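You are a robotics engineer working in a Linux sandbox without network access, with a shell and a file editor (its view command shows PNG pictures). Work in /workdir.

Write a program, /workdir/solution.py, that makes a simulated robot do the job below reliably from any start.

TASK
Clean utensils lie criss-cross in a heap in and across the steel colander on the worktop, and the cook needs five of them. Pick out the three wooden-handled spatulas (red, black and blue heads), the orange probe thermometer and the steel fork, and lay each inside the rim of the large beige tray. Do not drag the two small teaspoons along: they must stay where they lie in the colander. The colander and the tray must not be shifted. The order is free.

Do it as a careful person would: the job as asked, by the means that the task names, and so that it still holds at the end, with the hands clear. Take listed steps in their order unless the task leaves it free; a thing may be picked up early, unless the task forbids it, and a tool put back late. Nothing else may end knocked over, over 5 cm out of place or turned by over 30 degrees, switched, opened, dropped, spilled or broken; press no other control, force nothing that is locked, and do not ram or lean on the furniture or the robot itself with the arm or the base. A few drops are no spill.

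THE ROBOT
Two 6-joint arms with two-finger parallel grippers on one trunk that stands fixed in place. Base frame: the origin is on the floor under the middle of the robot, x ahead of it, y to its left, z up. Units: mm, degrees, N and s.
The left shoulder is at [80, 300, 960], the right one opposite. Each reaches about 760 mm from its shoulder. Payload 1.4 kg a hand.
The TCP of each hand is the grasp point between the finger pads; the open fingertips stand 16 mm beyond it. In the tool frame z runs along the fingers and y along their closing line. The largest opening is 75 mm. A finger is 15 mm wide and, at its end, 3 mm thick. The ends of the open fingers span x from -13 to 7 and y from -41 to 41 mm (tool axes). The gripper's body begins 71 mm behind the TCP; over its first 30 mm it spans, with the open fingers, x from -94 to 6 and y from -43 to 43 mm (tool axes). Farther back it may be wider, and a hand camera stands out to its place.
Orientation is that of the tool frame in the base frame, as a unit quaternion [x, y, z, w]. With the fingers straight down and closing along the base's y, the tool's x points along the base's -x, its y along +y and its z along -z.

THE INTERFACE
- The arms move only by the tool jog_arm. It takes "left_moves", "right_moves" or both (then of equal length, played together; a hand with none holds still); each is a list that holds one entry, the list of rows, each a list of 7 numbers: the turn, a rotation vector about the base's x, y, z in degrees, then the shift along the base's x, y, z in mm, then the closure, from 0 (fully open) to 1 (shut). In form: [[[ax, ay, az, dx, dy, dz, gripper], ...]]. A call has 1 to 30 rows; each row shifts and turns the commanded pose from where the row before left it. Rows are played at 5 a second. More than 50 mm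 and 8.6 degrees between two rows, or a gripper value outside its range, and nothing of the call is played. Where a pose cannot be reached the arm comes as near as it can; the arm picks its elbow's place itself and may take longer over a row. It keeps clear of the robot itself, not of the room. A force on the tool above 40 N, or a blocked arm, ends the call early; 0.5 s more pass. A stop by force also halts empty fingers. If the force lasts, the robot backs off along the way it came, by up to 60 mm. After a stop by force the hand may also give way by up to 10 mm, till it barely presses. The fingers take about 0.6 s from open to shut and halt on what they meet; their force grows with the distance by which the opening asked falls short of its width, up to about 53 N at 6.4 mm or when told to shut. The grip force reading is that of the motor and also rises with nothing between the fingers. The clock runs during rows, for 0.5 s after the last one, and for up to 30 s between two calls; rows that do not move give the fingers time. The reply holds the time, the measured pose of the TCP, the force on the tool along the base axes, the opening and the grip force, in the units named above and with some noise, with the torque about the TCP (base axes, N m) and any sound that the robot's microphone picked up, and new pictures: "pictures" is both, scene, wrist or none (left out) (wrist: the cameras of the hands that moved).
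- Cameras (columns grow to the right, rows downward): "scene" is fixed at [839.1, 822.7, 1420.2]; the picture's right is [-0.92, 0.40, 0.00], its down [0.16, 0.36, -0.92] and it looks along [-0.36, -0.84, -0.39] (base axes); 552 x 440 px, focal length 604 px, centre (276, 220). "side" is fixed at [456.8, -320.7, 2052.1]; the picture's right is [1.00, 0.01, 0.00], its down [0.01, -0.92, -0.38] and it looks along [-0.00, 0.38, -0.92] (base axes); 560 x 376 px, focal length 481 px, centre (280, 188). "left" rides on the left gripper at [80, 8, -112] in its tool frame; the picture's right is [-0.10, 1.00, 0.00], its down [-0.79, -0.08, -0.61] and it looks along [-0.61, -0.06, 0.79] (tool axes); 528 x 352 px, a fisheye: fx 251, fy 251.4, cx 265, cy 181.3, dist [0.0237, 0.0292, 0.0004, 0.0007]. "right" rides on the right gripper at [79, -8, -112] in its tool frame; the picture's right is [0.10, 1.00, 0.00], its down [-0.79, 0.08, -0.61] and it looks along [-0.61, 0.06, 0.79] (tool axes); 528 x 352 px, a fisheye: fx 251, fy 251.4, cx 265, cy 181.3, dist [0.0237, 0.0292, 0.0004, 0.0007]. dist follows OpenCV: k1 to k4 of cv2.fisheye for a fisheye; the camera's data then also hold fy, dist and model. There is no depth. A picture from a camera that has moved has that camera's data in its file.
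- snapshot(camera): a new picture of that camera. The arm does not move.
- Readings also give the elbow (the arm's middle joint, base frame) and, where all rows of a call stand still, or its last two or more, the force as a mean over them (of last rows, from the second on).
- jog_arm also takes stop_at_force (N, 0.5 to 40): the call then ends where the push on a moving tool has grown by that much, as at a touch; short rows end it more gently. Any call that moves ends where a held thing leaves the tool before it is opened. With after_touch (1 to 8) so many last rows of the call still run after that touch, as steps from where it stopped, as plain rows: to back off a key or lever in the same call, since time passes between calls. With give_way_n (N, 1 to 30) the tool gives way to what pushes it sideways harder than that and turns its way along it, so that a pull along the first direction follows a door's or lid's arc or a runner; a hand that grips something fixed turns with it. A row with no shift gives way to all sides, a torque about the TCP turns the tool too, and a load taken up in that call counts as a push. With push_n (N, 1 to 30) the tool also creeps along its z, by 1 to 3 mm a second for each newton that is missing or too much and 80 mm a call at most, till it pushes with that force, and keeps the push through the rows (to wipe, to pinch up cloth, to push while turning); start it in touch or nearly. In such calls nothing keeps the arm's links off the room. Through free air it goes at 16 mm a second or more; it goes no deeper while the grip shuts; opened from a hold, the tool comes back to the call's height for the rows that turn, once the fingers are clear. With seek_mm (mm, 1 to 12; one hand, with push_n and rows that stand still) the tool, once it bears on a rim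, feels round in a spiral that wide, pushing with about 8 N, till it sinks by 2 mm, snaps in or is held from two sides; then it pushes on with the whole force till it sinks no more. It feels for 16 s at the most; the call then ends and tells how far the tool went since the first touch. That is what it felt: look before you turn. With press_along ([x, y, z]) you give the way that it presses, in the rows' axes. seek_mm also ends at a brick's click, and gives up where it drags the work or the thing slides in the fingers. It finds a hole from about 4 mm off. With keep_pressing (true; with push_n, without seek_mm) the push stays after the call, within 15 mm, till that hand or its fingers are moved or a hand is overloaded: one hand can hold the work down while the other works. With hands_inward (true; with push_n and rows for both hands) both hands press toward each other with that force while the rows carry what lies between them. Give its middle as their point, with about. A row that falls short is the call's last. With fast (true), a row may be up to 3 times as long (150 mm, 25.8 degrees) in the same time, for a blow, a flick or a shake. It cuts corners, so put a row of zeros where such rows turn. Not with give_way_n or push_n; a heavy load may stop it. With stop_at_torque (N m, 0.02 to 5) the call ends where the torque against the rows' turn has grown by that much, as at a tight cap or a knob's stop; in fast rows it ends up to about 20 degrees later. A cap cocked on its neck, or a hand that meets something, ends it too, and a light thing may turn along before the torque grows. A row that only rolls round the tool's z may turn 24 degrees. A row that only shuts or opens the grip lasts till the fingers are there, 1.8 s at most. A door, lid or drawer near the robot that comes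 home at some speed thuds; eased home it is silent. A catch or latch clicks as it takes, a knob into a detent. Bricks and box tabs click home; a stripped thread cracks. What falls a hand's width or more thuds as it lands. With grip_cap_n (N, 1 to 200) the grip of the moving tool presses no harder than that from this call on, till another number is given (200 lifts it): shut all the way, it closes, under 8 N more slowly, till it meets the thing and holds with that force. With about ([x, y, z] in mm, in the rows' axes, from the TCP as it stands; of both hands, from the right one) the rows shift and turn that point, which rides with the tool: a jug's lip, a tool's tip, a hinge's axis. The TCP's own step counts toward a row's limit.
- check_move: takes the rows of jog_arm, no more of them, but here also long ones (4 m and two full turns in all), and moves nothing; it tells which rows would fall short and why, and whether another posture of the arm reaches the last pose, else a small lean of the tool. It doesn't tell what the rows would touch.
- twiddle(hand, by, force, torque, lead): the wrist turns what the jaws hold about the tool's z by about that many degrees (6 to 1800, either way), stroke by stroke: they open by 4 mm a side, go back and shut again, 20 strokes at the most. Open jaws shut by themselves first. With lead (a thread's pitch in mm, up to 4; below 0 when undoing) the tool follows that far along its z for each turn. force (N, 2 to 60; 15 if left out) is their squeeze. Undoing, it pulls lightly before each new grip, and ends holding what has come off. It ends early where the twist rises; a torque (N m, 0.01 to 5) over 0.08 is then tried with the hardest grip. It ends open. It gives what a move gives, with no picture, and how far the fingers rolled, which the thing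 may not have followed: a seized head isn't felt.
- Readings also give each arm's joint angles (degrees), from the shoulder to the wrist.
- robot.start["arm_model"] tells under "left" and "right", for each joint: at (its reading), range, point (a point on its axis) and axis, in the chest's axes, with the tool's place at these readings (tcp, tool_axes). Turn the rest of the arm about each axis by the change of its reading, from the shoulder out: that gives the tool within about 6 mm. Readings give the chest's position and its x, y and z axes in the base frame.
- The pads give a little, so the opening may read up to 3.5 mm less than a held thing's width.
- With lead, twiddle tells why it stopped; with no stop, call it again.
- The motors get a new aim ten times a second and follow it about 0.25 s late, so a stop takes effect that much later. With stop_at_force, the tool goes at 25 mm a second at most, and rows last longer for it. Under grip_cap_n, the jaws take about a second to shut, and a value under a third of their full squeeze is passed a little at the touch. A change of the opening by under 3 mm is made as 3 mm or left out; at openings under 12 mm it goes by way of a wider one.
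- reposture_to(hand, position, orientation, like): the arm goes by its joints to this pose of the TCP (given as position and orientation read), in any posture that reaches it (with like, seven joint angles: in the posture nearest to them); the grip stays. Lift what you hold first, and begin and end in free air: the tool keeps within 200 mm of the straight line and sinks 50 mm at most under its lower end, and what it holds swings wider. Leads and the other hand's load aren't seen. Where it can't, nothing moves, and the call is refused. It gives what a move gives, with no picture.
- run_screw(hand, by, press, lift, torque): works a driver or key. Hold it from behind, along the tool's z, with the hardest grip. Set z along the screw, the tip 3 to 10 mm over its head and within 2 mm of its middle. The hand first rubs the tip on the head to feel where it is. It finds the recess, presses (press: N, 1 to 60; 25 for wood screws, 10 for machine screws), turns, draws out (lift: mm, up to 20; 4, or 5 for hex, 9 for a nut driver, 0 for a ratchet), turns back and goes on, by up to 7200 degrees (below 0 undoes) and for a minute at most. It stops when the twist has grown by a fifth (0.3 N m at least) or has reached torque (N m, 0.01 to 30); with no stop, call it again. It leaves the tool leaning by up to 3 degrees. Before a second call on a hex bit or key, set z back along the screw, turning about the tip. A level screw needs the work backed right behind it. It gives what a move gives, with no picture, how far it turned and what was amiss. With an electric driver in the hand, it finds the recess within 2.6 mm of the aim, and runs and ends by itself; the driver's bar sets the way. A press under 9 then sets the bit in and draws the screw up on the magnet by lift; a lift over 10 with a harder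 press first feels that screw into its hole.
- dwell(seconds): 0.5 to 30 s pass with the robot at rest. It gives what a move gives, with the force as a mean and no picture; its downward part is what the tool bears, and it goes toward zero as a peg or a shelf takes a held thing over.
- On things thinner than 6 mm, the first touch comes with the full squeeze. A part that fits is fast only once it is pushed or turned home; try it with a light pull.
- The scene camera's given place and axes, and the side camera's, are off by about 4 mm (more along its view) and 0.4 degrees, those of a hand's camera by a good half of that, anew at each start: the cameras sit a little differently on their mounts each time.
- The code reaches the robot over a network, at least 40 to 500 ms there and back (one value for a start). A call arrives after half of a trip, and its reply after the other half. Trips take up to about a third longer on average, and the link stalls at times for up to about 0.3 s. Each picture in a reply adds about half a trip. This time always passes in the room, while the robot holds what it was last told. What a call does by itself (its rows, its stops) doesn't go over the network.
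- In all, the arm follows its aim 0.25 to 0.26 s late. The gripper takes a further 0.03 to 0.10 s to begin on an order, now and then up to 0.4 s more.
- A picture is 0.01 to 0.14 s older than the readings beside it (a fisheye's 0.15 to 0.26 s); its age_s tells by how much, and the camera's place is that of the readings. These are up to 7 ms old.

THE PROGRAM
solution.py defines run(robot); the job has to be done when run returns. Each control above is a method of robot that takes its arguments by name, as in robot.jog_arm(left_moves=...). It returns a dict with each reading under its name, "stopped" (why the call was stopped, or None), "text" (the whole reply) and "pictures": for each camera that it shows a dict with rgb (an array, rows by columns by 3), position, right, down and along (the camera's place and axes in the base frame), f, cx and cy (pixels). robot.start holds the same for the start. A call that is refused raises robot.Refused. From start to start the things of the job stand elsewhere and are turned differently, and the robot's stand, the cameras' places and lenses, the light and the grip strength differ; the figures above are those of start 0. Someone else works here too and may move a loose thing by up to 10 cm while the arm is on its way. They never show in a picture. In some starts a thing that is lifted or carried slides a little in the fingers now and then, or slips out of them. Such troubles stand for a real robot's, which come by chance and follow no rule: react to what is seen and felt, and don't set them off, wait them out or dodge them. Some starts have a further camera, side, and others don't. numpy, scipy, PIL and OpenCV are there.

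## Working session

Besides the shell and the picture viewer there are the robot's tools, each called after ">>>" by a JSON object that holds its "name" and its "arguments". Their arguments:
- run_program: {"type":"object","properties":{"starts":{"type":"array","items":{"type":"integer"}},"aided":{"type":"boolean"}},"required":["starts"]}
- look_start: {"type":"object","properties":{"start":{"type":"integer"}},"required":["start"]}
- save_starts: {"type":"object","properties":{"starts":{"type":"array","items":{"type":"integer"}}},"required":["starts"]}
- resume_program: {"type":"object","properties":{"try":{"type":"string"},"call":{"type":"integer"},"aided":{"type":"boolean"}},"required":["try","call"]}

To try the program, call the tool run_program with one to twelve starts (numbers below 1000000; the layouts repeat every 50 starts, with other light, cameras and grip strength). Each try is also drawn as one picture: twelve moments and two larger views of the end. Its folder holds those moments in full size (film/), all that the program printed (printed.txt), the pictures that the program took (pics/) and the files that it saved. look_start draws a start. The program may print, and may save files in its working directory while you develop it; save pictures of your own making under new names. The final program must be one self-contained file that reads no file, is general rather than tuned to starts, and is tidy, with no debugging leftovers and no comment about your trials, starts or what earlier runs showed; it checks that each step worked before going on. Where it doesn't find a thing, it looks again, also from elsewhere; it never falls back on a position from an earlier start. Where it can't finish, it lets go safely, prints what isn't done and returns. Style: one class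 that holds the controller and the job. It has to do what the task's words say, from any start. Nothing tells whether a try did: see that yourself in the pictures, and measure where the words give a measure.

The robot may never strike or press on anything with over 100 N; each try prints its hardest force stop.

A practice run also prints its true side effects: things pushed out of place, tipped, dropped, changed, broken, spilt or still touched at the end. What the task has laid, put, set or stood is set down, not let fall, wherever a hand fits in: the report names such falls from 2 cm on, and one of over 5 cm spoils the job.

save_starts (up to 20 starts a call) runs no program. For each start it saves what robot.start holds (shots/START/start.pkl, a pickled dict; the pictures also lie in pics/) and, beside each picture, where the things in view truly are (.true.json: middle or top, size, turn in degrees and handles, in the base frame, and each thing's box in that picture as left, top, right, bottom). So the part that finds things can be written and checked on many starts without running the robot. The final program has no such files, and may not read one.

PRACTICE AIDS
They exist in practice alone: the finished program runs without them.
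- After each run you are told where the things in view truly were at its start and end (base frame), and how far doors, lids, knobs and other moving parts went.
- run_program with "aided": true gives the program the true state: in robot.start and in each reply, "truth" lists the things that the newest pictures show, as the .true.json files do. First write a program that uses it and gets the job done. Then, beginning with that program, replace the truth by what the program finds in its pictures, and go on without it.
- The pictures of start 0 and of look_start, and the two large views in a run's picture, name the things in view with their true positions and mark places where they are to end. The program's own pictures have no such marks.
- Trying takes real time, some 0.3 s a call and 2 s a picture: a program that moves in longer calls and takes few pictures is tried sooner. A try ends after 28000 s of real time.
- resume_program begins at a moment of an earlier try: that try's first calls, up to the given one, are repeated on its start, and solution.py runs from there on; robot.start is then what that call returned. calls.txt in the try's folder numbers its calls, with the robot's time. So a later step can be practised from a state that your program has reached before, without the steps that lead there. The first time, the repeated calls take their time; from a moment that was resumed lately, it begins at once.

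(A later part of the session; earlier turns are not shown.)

```bash
cd /workdir/dev; cat src/ba_vis.py src/bb_class.py
```

```text
# Outlines and pictures.

def outline(slab, spacing):
    """Points round a slab at half its height, and their outward normals."""
    centres = np.array([(slab.x1, slab.half), (slab.x0, slab.half), (slab.x0, -slab.half), (slab.x1, -slab.half)])
    centres = centres - slab.corner * np.array([(1, 1), (-1, 1), (-1, -1), (1, -1)])
    corner = np.arange(8) // 2
    lengths = np.linalg.norm(np.diff(centres[np.r_[corner, 0]], axis=0), axis=-1)
    lengths[::2] += slab.corner * np.pi / 2
    marks = np.r_[0, np.cumsum(lengths + 1e-6)]
    count = int(marks[-1] / spacing) + 1
    steps = (np.arange(count) + 0.5) * marks[-1] / count
    angles = np.interp(steps, marks, (np.arange(9) + 1) // 2 * np.pi / 2)
    normals = np.stack([np.cos(angles), np.sin(angles), 0 * angles], -1)
    spine = [np.interp(steps, marks, centres[np.r_[corner, 0], k]) for k in (0, 1)]
    return np.stack(spine + [0 * steps + (slab.z0 + slab.z1) / 2], -1) + slab.corner * normals, normals


@cache
def template(name, spacing):
    """For each slab of a thing, the part of its outline that no other slab covers."""
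    parts = []
    for slab in SHAPES[name]:
        points, normals = outline(slab, spacing * (2.5 if slab.kind == 'rim' else 1))
        bare = np.ones(len(points), bool)
        for other in SHAPES[name]:
            if other is not slab and slab.kind != 'rim':
                bare &= beyond_outline(other, points) > 1
        parts.append((slab, points[bare].astype(np.float32), normals[bare].astype(np.float32)))
    return parts


def silhouette(slab, points, normals, eye):
    """Moves outline points to where an eye sees the slab's edge; gives them with the surface's normals."""
    sight = eye[..., None, :] - points
    toward = (normals * sight).sum(-1) * np.sign(sight[..., 2])
    outward = normals * np.abs(sight[..., 2:])
    outward[..., 2] = -toward
    outward = unit(outward)
    edge = points + slab.edge * (outward - normals)
    edge[..., 2] += np.sign(outward[..., 2]) * ((slab.z1 - slab.z0) / 2 - slab.edge)
    return edge, outward


def project(lens, points):
    """Pixels of points that are given in the camera's frame."""
    x, y, z = np.moveaxis(points, -1, 0)
    if lens.get('model') == 'fisheye':
        radius = np.sqrt(x * x + y * y + 1e-9)
        angle = np.arctan2(radius, z)
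        square, k = angle * angle, [float(term) for term in lens['dist']]
        scale = angle * (1 + square * (k[0] + square * (k[1] + square * (k[2] + square * k[3])))) / radius
    else:
        scale = 1 / np.maximum(z, 1)
    return np.stack([float(lens['f']) * scale * x + float(lens['cx']),
                     float(lens.get('fy', lens['f'])) * scale * y + float(lens['cy'])], -1)


def pixels_of(view, points):
    return project(view.lens, apply(invert(view.pose).astype(np.float32), points.astype(np.float32)))


def sample(image, pixels):
    flat = pixels.reshape(-1, 2).astype(np.float32) - 0.5
    rows = np.resize(flat, (len(flat) // 512 + 1, 512, 2))
    values = cv2.remap(image, rows, None, cv2.INTER_LINEAR).reshape((-1,) + image.shape[2:])
    return values[:len(flat)].reshape(pixels.shape[:-1] + image.shape[2:])


def feature_maps(image):
    """How much each pixel looks like each colour, and its edge as a vector of twice the normal's angle."""
    logs = np.log(image + 8)
    chroma = logs[..., :2] - logs[..., 1:]
    pale = (image.min(-1) >= np.percentile(image.min(-1), 70)) & (image.max(-1) < 250) & (np.abs(chroma).max(-1) < 0.3)
    if pale.any():
        chroma = chroma - 0.8 * np.median(chroma[pale], 0)
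    maps = {kind: np.exp(-(((chroma - centre) ** 2).sum(-1) / spread**2) ** 2 / 8)
            for kind, (centre, spread) in COLOURS.items()}
    maps['black'] /= 1 + np.exp((image.max(-1) - 115) / 15)
    dx, dy = (cv2.Scharr(np.sqrt(image + 8), -1, *order, scale=1 / 32) for order in ((1, 0), (0, 1)))
    xx, xy, yy = (cv2.GaussianBlur((a * b).mean(-1), (0, 0), 0.8) for a, b in ((dx, dx), (dx, dy), (dy, dy)))
    maps['edge'] = np.stack([xx - yy, 2 * xy], -1) / (xx + yy + 0.1**2)[..., None]
    maps['busy'] = np.maximum(np.linalg.norm(maps['edge'], axis=-1), image.max(-1) < 70)
    return {kind: values.astype(np.float32) for kind, values in maps.items()}


def blurred(view, kind, pixels):
    level = int(round(2 * np.log2(max(pixels, 0.5))))
    if (kind, level) not in view.maps:
        view.maps[kind, level] = cv2.GaussianBlur(view.maps[kind], (0, 0), 2 ** (level / 2))
    return view.maps[kind, level]


def facing(edge, normals):
    """How well a picture's edges agree with these normals, from -1 to 1."""
    x, y = np.moveaxis(unit(normals), -1, 0)
    return edge[..., 0] * (x * x - y * y) + edge[..., 1] * 2 * x * y


def in_front(eye, one, other):
    """Whether one utensil is nearer to an eye than another, where they are seen closest together."""
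    these, those = (apply(pose, np.linspace((-130, 0, 0), (130, 0, 0), 60)) - eye for pose in (one, other))
    i, k = np.divmod((unit(these) @ unit(those).T).argmax(), 60)
    return these[i] @ these[i] < those[k] @ those[k]


def behind_bowl(colander, eye, points):
    """Whether the colander's wall or rim lies between an eye and these points."""
    start, ray = points - colander[:3, 3].astype(points.dtype), unit(eye.astype(points.dtype) - points)
    middle = -(start * ray).sum(-1)
    half = np.sqrt(np.maximum(middle**2 + BOWL_RADIUS**2 - (start * start).sum(-1), 0))
    hidden = [(half > 0) & (way > 8) & (start[..., 2] + way * ray[..., 2] < 2) for way in (middle - half, middle + half)]
    way = -start[..., 2] / np.maximum(ray[..., 2], 0.01)
    rim = np.abs(np.linalg.norm(start + way[..., None] * ray, axis=-1) - BOWL_RADIUS) < 8
    return hidden[0] | hidden[1] | rim & (way > 30)


class UtensilJob:
    """Controller and job. A step that does not work raises RuntimeError and is tried afresh."""

    def __init__(self, robot):
        self.robot, self.state = robot, robot.start
        self.rng = np.random.default_rng(0)
        pictures = robot.start['pictures']
        self.fixed = [camera for camera in ('scene', 'side') if camera in pictures]
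        self.mounts = {hand: invert(forward(hand, self.joints(hand))[0]) @ picture_pose(pictures[hand])
                       for hand in SIDE}
        self.errors = {camera: 0 * spread for camera, spread in ERRORS.items()}
        self.pose, self.held = {}, None
        self.closure = dict.fromkeys(SIDE, 0.0)
        self.lead, self.unreached = {hand: np.zeros(6) for hand in SIDE}, {}
        self.failures = dict.fromkeys(UTENSILS, 0)
        self.spot = self.target = None
        spreads = {**ERRORS, **NEW_SPREAD}
        ends = np.cumsum([len(spread) for spread in spreads.values()])
        self.block = {name: np.arange(end - len(spreads[name]), end) for name, end in zip(spreads, ends)}
        self.covariance = np.diag(np.concatenate(list(spreads.values())) ** 2)

    def joints(self, hand):
        return np.delete(np.array(self.state[hand + '_joint angles'], float), 2)

    def holds(self, hand):
        return self.held is not None and self.held.hand == hand

    def gap(self, hand):
        return self.state[hand + '_finger_gap']
```

```bash
cd /workdir/dev; cat src/c_see.py
```

```text
    # Seeing.

    def camera_pose(self, view, errors):
        if view.camera not in SIDE:
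            return nudge(view.given, errors)
        mount = self.mounts[view.camera] @ displacement(errors[..., 18:])
        return true_forward(view.camera, view.joints, errors)[0] @ mount

    def camera_jacobian(self, view):
        """The camera's twist for a change of each of its errors."""
        errors, steps = self.errors[view.camera], ERRORS[view.camera] / 20
        return twist_between(self.camera_pose(view, errors), self.camera_pose(view, errors + np.diag(steps))).T / steps

    def make_view(self, camera, picture):
        """A picture with its features, its camera's pose and the part of it that the robot leaves free."""
        image = cv2.GaussianBlur(picture['rgb'].astype(np.float32), (0, 0), 0.6)
        view = SimpleNamespace(camera=camera, lens=picture, image=image, maps=feature_maps(image), patches={},
                               given=picture_pose(picture), joints=self.joints(camera) if camera in SIDE else None)
        view.pose = self.camera_pose(view, self.errors[camera])
        robot = np.zeros(image.shape[:2], np.uint8)
        for hand in SIDE:
            spheres = moved(invert(view.pose), self.arm_spheres(hand, self.joints(hand), self.gap(hand)))
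            spheres = spheres[spheres[:, 2] > spheres[:, 3] + 30]
            ranges = np.linalg.norm(spheres[:, :3], axis=-1)
            radii = picture['f'] * (spheres[:, 3] + (2.5 if hand == camera else 6)) / ranges
            for pixel, radius in zip(project(picture, spheres[:, :3]), radii):
                cv2.circle(robot, tuple(np.clip(pixel, -9999, 9999).astype(int)), int(radius + 1), 1, -1)
        view.free = 1 - cv2.morphologyEx(robot, cv2.MORPH_CLOSE, np.ones((9, 9), np.uint8))
        view.free[:4], view.free[-4:], view.free[:, :4], view.free[:, -4:] = 0, 0, 0, 0
        return view

    def contour(self, view, part, poses):
        """A slab's edge at these poses: its points, their pixels, and the pixel step for 1 mm outward."""
        local = (invert(view.pose) @ poses).astype(np.float32)
        edge, outward = silhouette(*part, invert(local)[..., :3, 3].astype(np.float32))
        pixels = project(view.lens, apply(local, edge))
        return apply(poses.astype(np.float32), edge), pixels, project(view.lens, apply(local, edge + outward)) - pixels

    def uncovered(self, view, name):
        """The part of a picture that isn't taken by the robot or by a utensil that is nearer or easier to find."""
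        mask = view.free.copy()
        for other in UTENSILS:
            if other == name or other not in self.pose:
                continue
            easier = name not in (RED, BLUE) and UTENSILS.index(other) < list(SHAPES).index(name)
            if easier or name in self.pose and in_front(view.pose[:3, 3], self.pose[other], self.pose[name]):
                for part in template(other, 10):
                    _, pixels, steps = self.contour(view, part, self.pose[other])
                    if np.abs(pixels).max() < 2000:
                        cv2.fillPoly(mask, [(pixels + 2.5 * steps).astype(np.int32)], 0)
        return mask.astype(np.float32)

    def seen(self, view, name, mask, points, pixels):
        visible = sample(mask, pixels) > 0.99
        if name != COLANDER and COLANDER in self.pose:
            visible &= ~behind_bowl(self.pose[COLANDER], view.pose[:3, 3], points)
        return visible

    def evidence(self, name, poses, views, masks, blur):
        """For each pose, how much of the thing's outline the views confirm, and how much they could show."""
        support, shown = np.zeros((2, len(poses)))
        for view, mask in zip(views, masks):
            scale = view.lens['f'] / np.median(np.linalg.norm(poses[:, :3, 3] - view.pose[:3, 3], axis=-1))
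            width = max(blur * scale, 0.7 + blur / 6)
            parts = template(name, 24 if blur > 3 else 12)
            for part, share in zip(parts, SHARES[name]):
                slab = part[0]
                points, pixels, steps = self.contour(view, part, poses)
                if slab.kind in COLOURS:
                    colour = blurred(view, slab.kind, width)
                    inner = sample(colour, pixels - min(2.5 + blur, slab.half - 2) * steps)
                    outer = sample(colour, pixels + (2.5 + 1.5 * blur) * steps)
                    value = inner - (0.3 if slab.kind == 'black' else 0.8) * outer
                else:
                    value = facing(sample(blurred(view, 'edge', width), pixels), steps)
                visible = self.seen(view, name, mask, points, pixels)
                support += share * (value * visible).mean(-1)
                shown += share * visible.mean(-1)
            if name in MARKS and (name != TRAY or len(self.left_over()) == len(UTENSILS)):
                kind, marks = MARKS[name]
                points = apply(poses.astype(np.float32), np.float32(marks[:, :3]))
                pixels = pixels_of(view, points)
                value = sample(blurred(view, kind, width), pixels)
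                if kind == 'edge':
                    value = np.maximum(-facing(value, pixels_of(view, points + poses[:, None, :3, 0]) - pixels), 0)
                support += (value * self.seen(view, name, mask, points, pixels)) @ marks[:, 3]
        return support, shown

    def search(self, name, views, seeds, blur):
        """Climbs from seed poses to the one that the views confirm best."""
        masks = [self.uncovered(view, name) for view in views]
        loose = np.array([1, 1, 1, 0.02, 0.008, 0.008]) if name in UTENSILS else np.array([1, 1, 0.5, 0, 0, 0.005])
        poses, count = seeds, 900 if len(seeds) > 1000 else 300
        while True:
            parts = [self.evidence(name, poses[k:k + 5000], views, masks, blur) for k in range(0, len(poses), 5000)]
            support, shown = np.concatenate(parts, -1)
            scores = support - CHANCE[name] / (0.7 + blur / 4) * shown - self.implausibility(name, poses)
            order = np.argsort(-scores)
            if blur < 1.3:
                k = order[0]
                return Match(poses[k], scores[k], support[k] / (shown[k] + 0.1), shown[k])
            blur *= 0.8
            parents = poses[order[(self.rng.random(count) ** 2 * min(count / 10, len(poses))).astype(int)]]
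            poses = parents @ displacement(self.scatter(blur * loose, count))

    def scatter(self, spread, count):
        return self.rng.normal(0, spread, (count, 6)) * self.rng.random((count, 1))

    def implausibility(self, name, poses):
        """Things lie on or over the worktop, most likely upright, and never through the bowl. No container goes far."""
        height = poses[:, 2, 3] - WORKTOP
        if name not in UTENSILS:
            far = name in self.pose and np.linalg.norm((poses - self.pose[name])[:, :3, 3], axis=-1) > 130
            return ((height - (TRAY_FLOOR if name == TRAY else COLANDER_HEIGHT + 10)) / 80) ** 2 + 0.4 * far
        costs = 0.1 * poses[:, 2, 1] ** 2 + (poses[:, 2, 2] < -0.2) + (np.minimum(height, 0) / 30) ** 2
        if COLANDER in self.pose:
            spine = apply(invert(self.pose[COLANDER]) @ poses, np.linspace((-100, 0, 0), (100, 0, 0), 9))
            outside = np.linalg.norm(spine, axis=-1) - BOWL_RADIUS
            through = np.minimum([outside, -outside], -spine[..., 2]).max(-1).min(0)
            costs += np.clip(through / 30, 0, 1) ** 2
        return costs

    def seeds(self, name, views):
        """Sets of poses all over the worktop at which a thing may lie. Each set gets a search of its own."""
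        if name == COLANDER:
            x, y, z = grid(np.arange(300, 860, 10), np.arange(-600, 601, 10), (0, 16))
            return [shift(x, y, WORKTOP + COLANDER_HEIGHT + z)]
        if name == TRAY:
            x, y, heading = grid(np.arange(350, 780, 16), np.arange(-640, 641, 16), np.arange(-90, 90, 7.5))
            return [shift(x, y, WORKTOP + TRAY_FLOOR) @ turn('z', heading)]
        if name == FORK:
            heading, pitch, roll, x, y = (self.rng.uniform(-1, 1, (30000, 5)) * (180, 45, 25, 170, 170)).T
            if np.linalg.norm((self.spot - self.pose[COLANDER][:3, 3])[:2]) > BOWL_RADIUS / 2:
                return [shift(self.spot[0] + x, self.spot[1] + y, WORKTOP + 10) @ turn('z', heading)]
            poses = turn('z', heading) @ turn('y', pitch) @ turn('x', roll) @ shift(z=-FORK_SAG)
            return [self.pose[COLANDER] @ poses[:12000]]
        slab = SHAPES[name][1 if name in (RED, BLUE) else 0]
        points = self.rng.uniform(*WORKSPACE, (200000, 3)).astype(np.float32)
        votes = 0.3 * self.rng.random(len(points))
        for view in views:
            pixels = pixels_of(view, points)
            votes += (sample(blurred(view, slab.kind, 3), pixels) - 0.3) * sample(self.uncovered(view, name), pixels)
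        points = points[self.rng.choice(np.argsort(-votes)[:1000], 15000)]
        heading, along = self.rng.uniform((0, slab.x0 + 25), (360, slab.x1 - 25), (len(points), 2)).T
        poses = frame(points) @ turn('z', heading) @ turn('y', self.rng.normal(0, 15, len(points))) @ shift(-along)
        if name != THERMOMETER:
            return [poses]
        on_edge = poses @ turn('x', self.rng.choice((-90, 90), len(poses)))
        return [lying[heading // 180 == half] for lying in (poses, on_edge) for half in (0, 1)]

    def measure(self, view, name, mask, width):
        """Matches a thing's outline with the picture's edges: points, pixel normals, offsets and weights."""
        found = []
        for part in template(name, 7):
            points, pixels, steps = self.contour(view, part, self.pose[name])
            visible = self.seen(view, name, mask, points, pixels)
            if visible.any():
                normals, scale = unit(steps[visible]), np.maximum(np.linalg.norm(steps[visible], axis=-1), 1)[:, None]
                offsets = np.arange(-int(5 * width * scale.max()) - 6, int(5 * width * scale.max()) + 7) / 2
                probes = pixels[visible, None] + offsets[:, None] * normals[:, None]
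                along = normals[:, None, ::-1] * np.float32([1.2, -1.2])
                profile = sum(sample(view.image, probes + k * along) for k in (-1, 0, 1)) / 3
                slope = np.linalg.norm(profile[:, 4:-2] - profile[:, 2:-4], axis=-1)
                before, here, after = slope[:, :-2], slope[:, 1:-1], slope[:, 2:]
                peak = (here >= before) & (here > after) & (sample(mask, probes[:, 4:-4]) > 0.99)
                offsets = offsets[4:-4] + peak * 0.25 * (after - before) / np.maximum(2 * here - after - before, 1e-3)
                weights = peak * here**2 / (here**2 + 12**2) * np.exp(-0.5 * (offsets / (width * scale)) ** 2)
                if part[0].kind in COLOURS:
                    colour = sample(view.maps[part[0].kind], probes)
                    weights *= np.clip(colour[:, :-8] - colour[:, 8:] * (part[0].kind != 'black'), 0, 1)
                total = weights.sum(-1)
                found.append((points[visible], normals, (weights * offsets).sum(-1) / (total + 1e-9),
                              total / (total + 0.3) / (1.5 * width * scale[:, 0]) ** 2))
        return [np.concatenate(column) for column in zip(*found)]

    def measure_patch(self, view, name, mask, width):
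        """The same for the middle of a utensil's patch of colour."""
        if name not in view.patches:
            return []
        points = apply(self.pose[name], PATCHES[name][1][None])
        offsets = view.patches[name] - project(view.lens, apply(invert(view.pose), points))[0]
        noise = 8 * view.lens['f'] / np.linalg.norm(points - view.pose[:3, 3])
        return points.repeat(2, 0), np.eye(2), offsets, np.full(2, 1 / (noise**2 + offsets @ offsets / width))

    def find_patch(self, name, views):
        """Matches a utensil's patch of colour across views whose cameras may still be off by degrees."""
        kind, middle = PATCHES[name]
        points, votes, matches = self.rng.uniform(*WORKSPACE, (100000, 3)), 0, []
        for view in views:
            patches = cv2.morphologyEx((view.maps[kind] > 0.5) * view.free, cv2.MORPH_CLOSE, np.ones((7, 7), np.uint8))
            _, _, stats, centres = cv2.connectedComponentsWithStats(patches)
            large = 1 + np.argsort(-stats[1:, cv2.CC_STAT_AREA])[:6]
            local = apply(invert(view.pose), points)
            area = stats[large, cv2.CC_STAT_AREA] * (local**2).sum(-1, keepdims=True) / view.lens['f'] ** 2
            spread = view.lens['f'] * (0.08 if view.camera in SIDE else 0.02)
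            miss = ((project(view.lens, local)[:, None] - centres[large]) ** 2).sum(-1) / spread**2
            fits = np.exp(-(miss + np.log(area / 2200) ** 2) / 2)
            votes = votes + fits.max(-1, initial=0)
            matches.append((fits, centres[large]))
        best = np.argmax(votes)
        for view, (fits, centres) in zip(views, matches):
            view.patches.pop(name, None)
            if fits[best].max(initial=0) > 0.08:
                view.patches[name] = centres[fits[best].argmax()]
        return frame(points[best] - middle) if sum(name in view.patches for view in views) >= 2 else None

    def update(self, views, names, measure, widths):
        """One iterated filter step on the errors of arms and cameras and the poses of the things."""
        size, errors, poses = len(self.covariance), dict(self.errors), dict(self.pose)
        prior = block_diag(np.linalg.inv(self.covariance), *[np.diag(VIEW_ERRORS**-2.0)] * len(views))
        masks = [{name: self.uncovered(view, name) for name in names} for view in views]
        change = np.zeros(len(prior))
        for width in widths:
            normal, gradient = prior.copy(), -prior @ change
            for k, view in enumerate(views):
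                camera, own = self.camera_jacobian(view), size + 6 * k + np.arange(6)
                for name in names:
                    match = measure(view, name, masks[k][name], width)
                    if not match:
                        continue
                    points, normals, offsets, weights = match
                    probes = project(view.lens, apply(invert(view.pose), points + 0.1 * np.eye(4, 3)[:, None]))
                    pull = 10 * ((probes[:3] - probes[3]) * normals).sum(-1).T
                    by_camera = -np.hstack([pull, np.cross(points - view.pose[:3, 3], pull)])
                    by_thing = np.hstack([pull, np.cross(points - self.pose[name][:3, 3], pull)])
                    rows = np.hstack([by_camera @ camera, by_camera, by_thing])
                    columns = np.r_[self.block[view.camera], own, self.block[name]]
                    normal[np.ix_(columns, columns)] += rows.T @ (rows * weights[:, None])
                    gradient[columns] += rows.T @ (weights * offsets)
            change += np.linalg.solve(normal, gradient)
            self.errors = {camera: errors[camera] + change[self.block[camera]] for camera in errors}
            self.pose = {name: nudge(poses[name], change[self.block[name]]) for name in poses}
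            for view, own in zip(views, change[size:].reshape(-1, 6)):
                view.pose = nudge(self.camera_pose(view, self.errors[view.camera]), own)
        self.covariance = np.linalg.inv(normal)[:size, :size]

    def assume(self, name, pose, spread=None, about=np.eye(4)):
        """Starts a thing's estimate anew, with a spread that is given in a frame that rides on it."""
        block, local = self.block[name], pose @ about
        axes = block_diag(local[:3, :3], local[:3, :3])
        axes[:3, 3:] = np.cross(local[:3, :3].T, (pose - local)[:3, 3]).T
        self.pose[name] = pose
        self.covariance[block], self.covariance[:, block] = 0, 0
        self.covariance[np.ix_(block, block)] = axes * (NEW_SPREAD[name] if spread is None else spread) ** 2 @ axes.T

    def tie_to_hand(self, play):
        """Puts the held utensil's estimate where the hand has it, with the arm's errors and some play in the grip."""
        hand, name, hold, steps = self.held.hand, self.held.name, self.held.hold, ARM_ERRORS / 20
        poses = true_forward(hand, self.joints(hand), self.errors[hand] + np.diag(steps))[0] @ invert(hold)
        self.assume(name, self.tool(hand) @ invert(hold), play * HELD_SPREAD, pinch(hold))
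        link = np.eye(len(self.covariance))
        link[np.ix_(self.block[name], self.block[hand])] = twist_between(self.pose[name], poses).T / steps
        self.covariance = link @ self.covariance @ link.T

    def loosen(self, names, millimetres):
        for name in names:
            self.covariance[self.block[name], self.block[name]] += (NEW_SPREAD[name] / 15 * millimetres) ** 2

    def look(self, cameras):
        """Takes pictures once the arms stand still."""
        self.state = self.robot.dwell(seconds=0.5)
        return [self.make_view(camera, self.robot.snapshot(camera=camera)['pictures'][camera]) for camera in cameras]

    def register(self, views):
        """Ties views from arms that aren't calibrated yet to one another by the utensils' patches of colour."""
        for name in PATCHES:
            pose = self.find_patch(name, views)
            if pose is not None:
                self.assume(name, pose, np.r_[60, 60, 60, 0.01, 0.01, 0.01])
        self.update(views, list(self.pose), self.measure_patch, (100, 100, 30, 10, 3, 3))
        places = {name: apply(pose, PATCHES[name][1][None])[0] for name, pose in self.pose.items()}
        self.pose = {}
        return places

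    def judge(self, name, views, pose):
        support, shown = self.evidence(name, pose[None], views, [self.uncovered(view, name) for view in views], 1.2)
        return Match(pose, support[0] - CHANCE[name] * shown[0], support[0] / (shown[0] + 0.1), shown[0])

    def find_slip(self, views, expected):
        """How the held utensil has slid or turned between the pads, as a change of its pose."""
        name, about, slip = self.held.name, pinch(self.held.hold), np.zeros(6)
        masks = [self.uncovered(view, name) for view in views]
        for spread, blur in ((6, 4), (2, 2.5), (0.8, 1.5)):
            slips = np.vstack([np.zeros(6), slip + self.scatter(spread, 1500) * (1, 0.3, 1, 1, 1, 0.3)])
            changes = about @ displacement(slips * HELD_SPREAD) @ invert(about)
            support, shown = self.evidence(name, expected @ changes, views, masks, blur)
            best = np.argmax(support - CHANCE[name] * shown - 0.1 * np.linalg.norm(slips, axis=-1))
            slip = slips[best]
        return changes[best]

    def find_anew(self, name, views, old):
        """The best match for a thing, near where it was or anywhere else."""
        found = [self.search(name, views, seeds, 8) for seeds in self.seeds(name, views)]
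        if old:
            found.append(self.search(name, views, old.pose @ displacement(self.scatter(NEW_SPREAD[name], 1500)), 5))
        return max(found, key=lambda match: match.score)

    def locate(self, name, views, expected, wanted):
        """Whether the views confirm a thing, or None if they don't show it. A wanted one is looked for elsewhere."""
        if wanted and self.held and self.held.name == name:
            slip, wanted = self.find_slip(views, expected[name]), False
            self.pose[name], expected[name] = self.pose[name] @ slip, expected[name] @ slip
        old = self.judge(name, views, expected[name]) if name in expected else None
        if old and old.shown < 0.4:
            return None
        if wanted and (not old or old.quality < CONVINCING[name]):
            new = self.find_anew(name, views, old)
            better = not old or new.score > old.score + 0.12 * old.shown
            if better and new.quality > CHANCE[name] + 0.15 and new.shown > 0.5:
                if old and name not in UTENSILS:
                    self.carry_along(name, new.pose, expected)
                self.assume(name, new.pose)
                return True
        return bool(old and old.quality > CHANCE[name])

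    def carry_along(self, container, pose, expected):
        """Shifts the estimates of what lies in a container that has turned up elsewhere."""
        for name in UTENSILS:
            if (name in self.pose and not (self.held and self.held.name == name)
                    and np.linalg.norm((self.pose[name] - self.pose[container])[:3, 3]) < COLANDER_REACH):
                expected[name] = pose @ invert(self.pose[container]) @ self.pose[name]
                self.assume(name, expected[name])

    def digest(self, views, wanted=()):
        """Brings all estimates up to date, and tells for each thing whether the views confirm it."""
        self.loosen([name for name in self.pose if name in UTENSILS], 0.7)
        self.loosen([name for name in self.pose if name not in UTENSILS], 0.3)
        if self.held:
            self.tie_to_hand(1 if self.held.name in wanted else 0.5)
        saved = self.errors, self.pose, self.covariance
        self.update(views, list(self.pose), self.measure, (4, 3, 2.2, 1.6, 1.2))
        expected = self.pose
        self.errors, self.pose, self.covariance = saved
        order = sorted(SHAPES, key=lambda name: name in UTENSILS or name not in expected)
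        seen = {name: self.locate(name, views, expected, name in wanted)
                for name in order if name in expected or name in wanted}
        self.update(views, [name for name in seen if seen[name]], self.measure, (4, 3, 2.2, 1.6, 1.2, 1, 1))
        if self.held:
            self.held.hold = invert(self.pose[self.held.name]) @ self.tool(self.held.hand)
        return seen
```

```bash
cd /workdir/dev; cat src/d_plan.py src/e_move.py
```

```text
    # Planning.

    def tool(self, hand, joints=None):
        """True pose of the TCP at these joint readings, or at the present ones."""
        return true_forward(hand, self.joints(hand) if joints is None else joints, self.errors[hand])[0]

    def readings_for(self, hand, poses):
        """Joint readings that truly bring the TCP to these poses, and the reach to spare."""
        errors = self.errors[hand]
        joints, reach = inverse(hand, invert(root_error(hand, errors)) @ poses @ frame(-errors[15:18]))
        return joints - joint_errors(joints - errors[:6], errors), reach

    def solve(self, hand, poses):
        """Joint readings for these poses, and their slack, below 0 if out of reach. Setbacks call for more of it."""
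        joints, reach = self.readings_for(hand, poses)
        free = np.minimum(joints - JOINT_LIMITS[:, 0], JOINT_LIMITS[:, 1] - joints).min(-1)
        return joints, np.minimum(free - 2, reach / 2 - 1.5) - self.failures.get(self.target, 0) % 3

    def eased(self, hand, poses):
        """These poses, with the fingers tipped outward by the few degrees that a stretched arm may need."""
        joints, reach = self.readings_for(hand, poses)
        across = arm_plane(-SIDE[hand] * np.radians(joints[..., 0]))[1]
        tip = np.clip(SPARE_REACH - reach, 0, 25)[..., None] / (WRIST + WRIST_TO_TCP[2])
        return nudge(poses, np.concatenate([0 * across, -tip * across], -1))

    def arm_spheres(self, hand, joints, gap, load=None, errors=None):
        pose, middles = true_forward(hand, joints, self.errors[hand] if errors is None else errors)
        spheres = gripper_spheres(gap) if load is None else np.vstack([gripper_spheres(gap), load])
        arm = np.concatenate([middles, np.full(middles.shape[:-1] + (1,), 46.0)], -1)
        return np.concatenate([moved(pose, spheres), arm], -2).astype(np.float32)

    def arms_gap(self, hand, joints, others):
        """Gap between the arms as the robot reckons it from its readings. It halts them where this is small."""
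        these = self.arm_spheres(hand, joints, 30, errors=0 * ARM_ERRORS)
        those = self.arm_spheres(OTHER[hand], others, 30, errors=0 * ARM_ERRORS)
        thick = these[..., 3].reshape(-1, these.shape[-2])[0] > 8
        return sphere_gap(these[..., thick, :], those[..., thick, :])

    def clearance(self, spheres, skip=(), ground=np.inf):
        """Smallest gap between each set of spheres and the scene, whose ground is no higher than given."""
        points = spheres[..., :3]
        if TRAY not in self.pose or COLANDER not in self.pose:
            return (points[..., 2] - spheres[..., 3] - np.where(points[..., 0] > 230, WORKTOP + HEAP_HEIGHT, 0)).min(-1)
        local = {name: apply(invert(pose).astype(np.float32), points) for name, pose in self.pose.items()
                 if name not in skip}
        floor, stand = self.pose[TRAY][2, 3], self.pose[COLANDER][2, 3] - COLANDER_HEIGHT
        by_colander = np.hypot(local[COLANDER][..., 0], local[COLANDER][..., 1]) < 2 * COLANDER_REACH
        level = np.minimum(np.where(by_colander, max(stand, floor + 5), floor + 5), ground)
        over_tray = beyond_outline(SHAPES[TRAY][0], local[TRAY]) < 0
        gaps = np.where(over_tray, local[TRAY][..., 2], points[..., 2] - level)
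        for name in local:
            gaps = np.minimum(gaps, distance(name, local[name]))
        return (gaps - spheres[..., 3]).min(-1)

    def lowest(self, name):
        spheres = moved(self.pose[name], utensil_spheres(name))
        return (spheres[:, 2] - spheres[:, 3]).min()

    def grasps(self, hand, name, grip):
        """Ways to take a utensil where it lies: the tool's pose in its frame before and after closing, and the cost."""
        low = np.array([grip.first, -grip.roll, -grip.skew, -30, -1])
        high = np.array([grip.last, grip.roll, grip.skew, 90, 9])
        tries = np.c_[self.rng.uniform(low, high, (15000, 5)), self.rng.choice((0, 180), 15000)]
        ground, found = self.lowest(name), np.zeros((0, 8))
        for spread in (0.08, 0.05, 0.03, 0.02, 0.01, 0):
            tries = tries[self.solve(hand, self.pose[name] @ hold_pose(*tries.T))[1] > 0][:700]
            if len(tries):
                poses = self.pose[name] @ hold_pose(*tries.T)
                stages = [backed_off(poses, APPROACH / 3), backed_off(poses, APPROACH), shift(z=LIFT) @ poses]
                joints, slack = self.solve(hand, np.concatenate([poses[None], self.eased(hand, np.stack(stages))]))
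                room = self.clearance(self.arm_spheres(hand, joints[:3], opening(grip.width)), ground=ground).min(0)
                costs = hold_costs(name, grip, *tries.T) + 12 * shortfall(room, 9) + 2 * shortfall(slack[0], 8)
                found = np.vstack([found, np.c_[tries, costs + 100 * (slack.min(0) < 0), room]])
            if not len(found):
                break
            tries = found[self.rng.choice(np.argsort(found[:, 6])[:30], 900), :6]
            tries[:, :5] = np.clip(self.rng.normal(tries[:, :5], spread * (high - low)), low, high)
        found = found[(found[:, 6] < 100) & (found[:, 7] > 0)]
        found = found[np.argsort(found[:, 6] + 5 * self.rng.random(len(found)))[:300]]
        along, roll, skew, lean, depth, flip, costs, _ = found.T
        return hold_pose(along, roll, skew, lean, depth, flip), hold_pose(along, roll, 0, lean, depth, flip), costs

    def slots(self, name):
        """Level poses on the tray's floor for a utensil, with their costs. Spatulas keep to three lanes."""
        spheres, long = utensil_spheres(name), name not in (THERMOMETER, FORK)
        headings = np.add.outer((0, 180), np.arange(-12, 13, 3)) if long else np.arange(0, 360, 10)
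        x, y, heading = grid(np.arange(-84, 85, 14), np.arange(-100, 101, 4), headings)
        slots = shift(x, y) @ turn('z', heading)
        inside = -(beyond_outline(SHAPES[TRAY][0], apply(slots, spheres[:, :3])) + spheres[:, 3]).max(-1) - TRAY_WALL
        able = inside > 2
        slots, inside, y = self.pose[TRAY] @ slots[able], inside[able], y[able]
        askew = np.abs(np.sin(np.radians(heading[able])))
        costs = 4 * shortfall(inside, 10) + 2 * askew
        if long:
            away = unit((self.pose[TRAY] - self.pose[COLANDER])[:3, 3] * [1, 1, 0])
            costs += (80 - (slots - self.pose[TRAY])[:, :3, 3] @ away) / 50
            costs += np.minimum((np.abs(y[:, None] - TRAY_LANES).min(-1) / 5) ** 2 + (askew / 0.05) ** 2, 10)
            costs += 4 * ((np.abs(y) < 40) & (slots[:, 0, 0] < 0))
        lying = moved(slots @ shift(z=-SHAPES[name][0].z0), utensil_spheres(name, 1 if name == THERMOMETER else 2))
        height = np.zeros(len(slots))
        for other in UTENSILS:
            if other in self.pose and other != name:
                room = (distance(other, apply(invert(self.pose[other]), lying[..., :3])) - lying[..., 3]).min(-1)
                costs += np.where(room < 3, 100 if other == THERMOMETER else 20, 3 * shortfall(room, 12))
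                height = np.where(room < 3, np.maximum(height, 2 * SHAPES[other][0].z1), height)
        return slots @ shift(z=height), costs

    def rests(self, name, width, holds):
        """Ways to set a utensil on a floor from these holds: the hold's index, the tool's pose over the floor, costs.

        The hand may come down steeper or flatter than it holds the utensil, which then pivots between the
        pads once its lower tip has met the floor; the hand first comes in off its last place by the swing."""
        index, bank, pivot = grid(np.arange(len(holds)), np.arange(-28, 29, 7), np.arange(-40, 41, 8))
        holds = holds[index]
        roll = bank - roll_of(holds)
        poses = turn('x', roll) @ holds @ pivoted(pivot)
        fingers, load = gripper_spheres(release_gap(width)), utensil_spheres(name)
        height = np.maximum(TIP_GAP + depth_below(poses, fingers), depth_below(turn('x', roll), load))
        fall = height + SHAPES[name][0].z0
        costs = ((bank / 22) ** 2 + np.minimum((roll / 20) ** 2, 8)
                 + np.abs(pivot) / 16 + (pivot != 0) * (1 + ((bank - roll) / 15) ** 2)
                 + np.minimum((np.maximum(fall - 11, 0) / 2.5) ** 2, fall / 2))
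        tips = np.array([(SHAPES[name][0].x0, 0, 0), (SHAPES[name][1].x1, 0, 0)])
        swings = apply(invert(holds @ pivoted(pivot)), tips) - apply(invert(holds), tips)
        lower = (swings @ poses[:, 2, :3, None])[..., 0].argmax(-1)
        return SimpleNamespace(index=index, poses=shift(z=height) @ poses, costs=costs, pivots=pivot,
                               tips=tips[lower], swings=swings[np.arange(len(lower)), lower])

    def placement(self, hand, name, width, holds, prices):
        """The cheapest way to lay a utensil in the tray from one of these holds, each of which has its price."""
        rests, (slots, slot_costs) = self.rests(name, width, holds), self.slots(name)
        costs = rests.costs + prices[rests.index]
        rest = self.rng.choice(len(costs), 100000, p=softmin(costs, 2.5))
        slot = self.rng.choice(len(slots), len(rest), p=softmin(slot_costs, 3.0))
        rest, slot = np.divmod(np.unique(rest * len(slots) + slot), len(slots))
        poses = slots[slot] @ rests.poses[rest]
        hovers = shift(z=HOVER) @ poses @ frame(rests.swings[rest])
        joints, slack = self.solve(hand, np.stack([poses, hovers, backed_off(poses, APPROACH)]))
        slack = slack.min(0)
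        totals = costs[rest] + slot_costs[slot] + 2 * shortfall(slack, 7)
        if self.held:
            totals += np.linalg.norm((joints[1] - self.joints(hand)) * JOINT_WEIGHTS, axis=-1).clip(0, 100) / 40
        order = np.argsort(np.where(slack > 0, totals, np.inf))[:min((slack > 0).sum(), 8000)]
        best = None
        for batch in (order[k:k + 400] for k in range(0, len(order), 400)):
            if best and totals[batch[0]] >= best.cost:
                break
            spheres = self.arm_spheres(hand, joints[:2, batch], release_gap(width))
            spheres[..., 2] += 6 * (spheres[..., 3] < 3.5)  # Only the fingertips may come close to the floor.
            room = self.clearance(spheres, skip=[name]).min(0)
            final = np.where(room > 3, totals[batch] + 10 * shortfall(room, 8), np.inf)
            if final.min() < (best.cost if best else np.inf):
                k = batch[final.argmin()]
                best = SimpleNamespace(cost=final.min(), index=rests.index[rest[k]], pose=poses[k], hover=hovers[k],
                                       pivot=rests.pivots[rest[k]], tip=rests.tips[rest[k]], slot=slots[slot[k]])
        return best

    def plan_pick(self, name):
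        """The cheapest grasp, counting what it takes to lay the utensil down from it or to hand it over."""
        plans = []
        for hand in SIDE:
            for grip in GRIPS[name]:
                entries, holds, costs = self.grasps(hand, name, grip)
                if len(costs) and costs.min() < min([plan.cost for plan in plans], default=np.inf):
                    direct = self.placement(hand, name, grip.width, holds, costs)
                    cost, k = (direct.cost, direct.index) if direct else (100 + costs.min(), costs.argmin())
                    for j in np.r_[costs.argmin(), self.rng.choice(len(costs), 4)]:
                        if costs[j] + HANDOVER_COST < min([cost] + [plan.cost for plan in plans]):
                            swap = self.plan_handover(hand, name, holds[j], grip.width)
                            if swap and costs[j] + swap.cost < cost:
                                cost, k = costs[j] + swap.cost, j
                                break
                    plans.append(Grasp(hand, cost, entries[k], holds[k], grip.width))
        return min(plans, key=lambda plan: plan.cost, default=None)

    def plan_handover(self, giver, name, held, width):
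        """Where the hands can meet, and how the other one takes the utensil, to lay it down or else to give it back."""
        plans = []
        for grip in GRIPS[name]:
            if not plans or plans[0].cost > HANDOVER_COST + grip.cost + 2:
                plans += filter(None, [self.plan_meeting(giver, name, held, width, grip)])
        return min(plans, key=lambda plan: plan.cost, default=None)

    def meetings(self, count):
        """Poses in the air for a utensil that changes hands, and their costs. The best are level and over the tray."""
        tray = self.pose[TRAY][:3, 3]
        offset, tilt = self.rng.normal(0, (90, 130, 45), (count, 3)), self.rng.normal(0, 20, (2, count))
        places = np.clip(tray + [-30, 0, 180], (440, -170, 0), (600, 170, np.inf)) + offset
        poses = frame(places) @ turn('z', self.rng.uniform(0, 360, count)) @ turn('y', tilt[0]) @ turn('x', tilt[1])
        overhang = np.maximum(tray[0] - 110 - places[:, 0], 0)
        return poses, ((offset / (150, 200, 150)) ** 2).sum(-1) + ((tilt / 40) ** 2).sum(0) + (overhang / 45) ** 2

    def plan_meeting(self, giver, name, held, width, grip):
        """The cheapest handover in which the other hand takes this stretch of the utensil."""
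        taker, stations = OTHER[giver], np.linspace(grip.first, grip.last, 9)
        along, roll, lean, flip = grid(stations, (-20, 0, 20), np.arange(-20, 71, 10), (0, 180))
        holds = hold_pose(along, roll, 0, lean, PAD_DEPTH - 1, flip)
        fingers, open_hand = moved(held, gripper_spheres(width + 16)), gripper_spheres(opening(grip.width))
        apart = np.min([sphere_gap(moved(backed_off(holds, way), open_hand), fingers) for way in (0, APPROACH)], 0)
        insecure = hold_costs(name, grip, along, roll, 0, lean, PAD_DEPTH - 1, flip) + 4 * shortfall(apart, 50)
        appeal = insecure + ((lean - 33) / 15) ** 2 + 100 * (apart < 10)
        if appeal.min() > 50:
            return None
        meetings, costs = self.meetings(60000)
        index = self.rng.choice(len(holds), len(meetings), p=softmin(appeal, 2.0))
        (giving, spare), (taking, slack) = (
            self.solve(hand, np.stack([poses, backed_off(poses, APPROACH)]))
            for hand, poses in ((giver, meetings @ held), (taker, meetings @ holds[index])))
        slack = np.minimum(spare, slack).min(0)
        costs += insecure[index] + 6 * shortfall(slack, 12)
        k = np.argsort(np.where(slack > 3, costs, np.inf))[:min((slack > 3).sum(), 1000)]
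        if not len(k):
            return None
        one = self.arm_spheres(giver, giving[0, k], width + 16, moved(invert(held), utensil_spheres(name)))
        two = self.arm_spheres(taker, taking[1, k], opening(grip.width))
        room = np.minimum(self.clearance(one, skip=[name]), self.clearance(two, skip=[name]))
        gaps = np.min([self.arms_gap(giver, giving[i, k], taking[j, k]) for i, j in ((0, 0), (0, 1), (1, 0))], 0)
        costs[k] += 6 * shortfall(gaps, 50)
        k = k[(room > 30) & (sphere_gap(one, two) > 8) & (gaps > 12)]
        k = k[np.argsort(costs[k])]
        k = k[np.unique(index[k], return_index=True)[1]]
        if not len(k):
            return None
        place = self.placement(taker, name, grip.width, holds[index[k]], costs[k])
        cost, k = (place.cost, k[place.index]) if place else (costs[k].min() + 2 * HANDOVER_COST, k[costs[k].argmin()])
        return Grasp(taker, cost + HANDOVER_COST - 2, holds[index[k]], holds[index[k]], grip.width, giving[0, k])

    def room(self, hand, joints):
        """Clearance of an arm and its load at these joint readings, also from the other arm."""
        load = moved(invert(self.held.hold), utensil_spheres(self.held.name)) if self.holds(hand) else None
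        spheres = self.arm_spheres(hand, joints, self.gap(hand), load)
        room = self.clearance(spheres, skip=[self.held.name] if self.holds(hand) else ())
        other = self.arm_spheres(OTHER[hand], self.joints(OTHER[hand]), self.gap(OTHER[hand]))
        room = np.minimum(room, sphere_gap(spheres, other[other[:, 3] > 8]))
        return np.minimum(room, self.arms_gap(hand, joints, self.joints(OTHER[hand])))

    def route(self, hand, goal):
        """Joint readings at the corners of a clear way to the goal."""
        ends = np.stack([self.joints(hand), goal])
        first, last = self.room(hand, ends)
        blend = np.maximum(1 - np.abs(np.linspace(0, 3, 31)[:, None] - np.arange(4)), 0)
        paths = np.linspace(*ends, 4)[None]
        for spread in (20, 20, 12, 12, 6, 6, 0):
            joints = blend @ paths
            steps = np.diff(joints, axis=1, prepend=joints[:, :1]) * JOINT_WEIGHTS * 3
            way = np.cumsum(np.linalg.norm(steps, axis=-1), -1)
            need = np.minimum(MARGIN, np.minimum(first + 0.2 * way, last + 0.2 * (way[:, -1:] - way)))
            room = self.room(hand, joints)
            lack = np.maximum(need - room, 0)
            order = np.argsort(way[:, -1] / 30 + lack.sum(-1) + 3 * lack.max(-1))
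            if lack[order[0]].max() < 2 and (len(paths) == 1 or spread < 20) or not spread:
                break
            paths = paths[np.r_[order[0], self.rng.choice(order[:6], 59)]]
            bends = self.rng.normal(0, spread, (59, 2, 6)) * self.rng.random((59, 1, 1))
            bends += self.rng.normal(0, spread / 2, (59, 1, 6))
            paths[1:, 1:3] = np.clip(paths[1:, 1:3] + bends / JOINT_WEIGHTS, *EASY_LIMITS)
        if room[order[0]].min() < min(first - 2, last - 2, 8):
            raise RuntimeError('no clear way for the %s arm' % hand)
        return paths[order[0], 1:]

    def vantage(self, hand, target, reach, before=()):
        """Joint readings at which the hand's camera looks down on a point, from another side than before."""
        low, high = JOINT_LIMITS[:, 0] + [70, 40, 28, 5, 10, 5], JOINT_LIMITS[:, 1] - [90, 20, 30, 5, 10, 5]
        tries = self.rng.uniform(low, high, (40000, 6))
        for spread in (8, 4, 0):
            cameras = self.tool(hand, tries) @ self.mounts[hand]
            sight, local = target - cameras[:, :3, 3], apply(invert(cameras), target[None])[:, 0]
            across, down = np.degrees(np.arctan2(local[:, :2], local[:, 2:])).T
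            costs = ((across / 15) ** 2 + ((down + 22) / 6) ** 2 + 12 * (1 + unit(sight)[:, 2])
                     + (np.log(np.linalg.norm(sight, axis=-1) / reach) / 0.2) ** 2
                     + np.linalg.norm((tries - self.joints(hand)) * JOINT_WEIGHTS, axis=-1) / 150)
            for view in before:
                costs += 4 * np.exp(((unit(sight) @ unit(target - view.pose[:3, 3])) - 1) / 0.08)
            best = np.argsort(costs)[:400]
            ahead_of_trunk = forward(hand, tries[best])[0][:, 0, 3]
            costs = (costs[best] + np.maximum(MARGIN + 10 - self.room(hand, tries[best]), 0)
                     + np.maximum(220 - ahead_of_trunk, 0))
            best = tries[best[np.argsort(costs)[:20]]]
            tries = np.clip(self.rng.normal(best, spread / JOINT_WEIGHTS, (200, 20, 6)).reshape(-1, 6), low, high)
        return best[0]

    def refuge(self):
        """Joint readings at which the held utensil comes as near as it can to the tray's floor."""
        hand, tries = self.held.hand, self.rng.uniform(*EASY_LIMITS, (60000, 6))
        for spread in (16, 12, 12, 8, 8, 6, 4, 3, 2, 1, 0):
            poses = invert(self.pose[TRAY]) @ self.tool(hand, tries) @ invert(self.held.hold)
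            ends = apply(poses, np.array([(-100.0, 0, 0), (100, 0, 0)]))
            costs = np.maximum(np.linalg.norm(ends[..., :2].mean(-2), axis=-1), 40) + 2 * np.abs(ends[..., 2]).max(-1)
            best = np.argsort(costs)[:500]
            costs = costs[best] + 8 * np.maximum(4 - self.room(hand, tries[best]), 0)
            best = tries[best[np.argsort(costs)[:20]]]
            tries = np.vstack([best, *self.rng.normal(best, spread / JOINT_WEIGHTS, (24, 20, 6))]).clip(*EASY_LIMITS)
        return best[0]

    # Moving.

    def jog(self, hand, steps, **options):
        rows = [[*map(float, step), float(self.closure[hand])] for step in steps]
        for k in range(0, len(rows), 30):
            self.state = self.robot.jog_arm(**{hand + '_moves': [rows[k:k + 30]]}, **options)
            if self.state['stopped']:
                raise RuntimeError('the %s arm was stopped: %s' % (hand, self.state['stopped']))

    def set_gap(self, hand, gap, force=FIRM):
        self.closure[hand] = 1 - gap / FULL_GAP
        self.jog(hand, np.zeros((3, 6)), grip_cap_n=force)

    def follow(self, hand, corners, pace):
        """Moves from the present joint readings through these, by about pace mm a row.

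        Friction keeps a joint behind its command, so the command leads it in the way that it goes.
        A command that was out of reach stays where it is, so the next move starts from there."""
        corners = np.vstack([self.unreached.pop(hand, self.joints(hand)), corners])
        joints = np.vstack([np.linspace(a, b, 60) for a, b in zip(corners, corners[1:])])
        poses = forward(hand, joints)[0]
        steps = twist_between(poses[:-1], poses[1:])
        sizes = np.max([np.linalg.norm(steps[:, :3], axis=-1), 270 * np.linalg.norm(steps[:, 3:], axis=-1),
                        3 * np.abs(np.diff(joints, axis=0)).max(-1)], 0)
        way = np.r_[0, np.cumsum(sizes + 1e-9)]
        marks = np.linspace(0, way[-1], 2 + int(way[-1] / pace))
        joints = np.stack([np.interp(marks, way, angles) for angles in joints.T], -1)
        leads = [self.lead[hand]]
        for change in np.diff(joints, axis=0):
            leads.append(np.clip(leads[-1] + change, -JOINT_PLAY, JOINT_PLAY))
        self.lead[hand] = leads[-1]
        poses = forward(hand, joints + leads)[0]
        steps = twist_between(poses[:-1], poses[1:])
        self.jog(hand, np.vstack([np.c_[np.degrees(steps[:, 3:]), steps[:, :3]], np.zeros(6)]))
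        if 'out of reach' in self.state['text']:
            self.unreached[hand] = corners[-1]

    def travel(self, hand, goal):
        for _ in range(3):
            if np.abs(goal - self.joints(hand)).max() < 2.5:
                return
            self.follow(hand, self.route(hand, goal), 26)

    def glide(self, hand, pose, pace=8):
        """Moves the TCP straight to a true pose, or as near as the joints allow."""
        start = self.tool(hand)
        poses = self.eased(hand, nudge(start, np.linspace(0, 1, 5)[1:, None] * twist_between(start, pose)))
        self.follow(hand, np.clip(self.solve(hand, poses)[0], *JOINT_LIMITS.T), pace)

    def settle(self, hand, legs, tolerances):
        """Glides through poses and corrects the last one. The joints stick and slip, so each correction is partial."""
        for pose in legs:
            self.glide(hand, pose)
        for tolerance in tolerances:
            miss = twist_between(self.tool(hand), self.eased(hand, legs[-1]))
            if np.linalg.norm(miss * [1, 1, 1, 60, 60, 60]) < tolerance:
                return
            self.glide(hand, nudge(self.tool(hand), 0.65 * miss))
        raise RuntimeError('the %s hand did not get to its place' % hand)
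```

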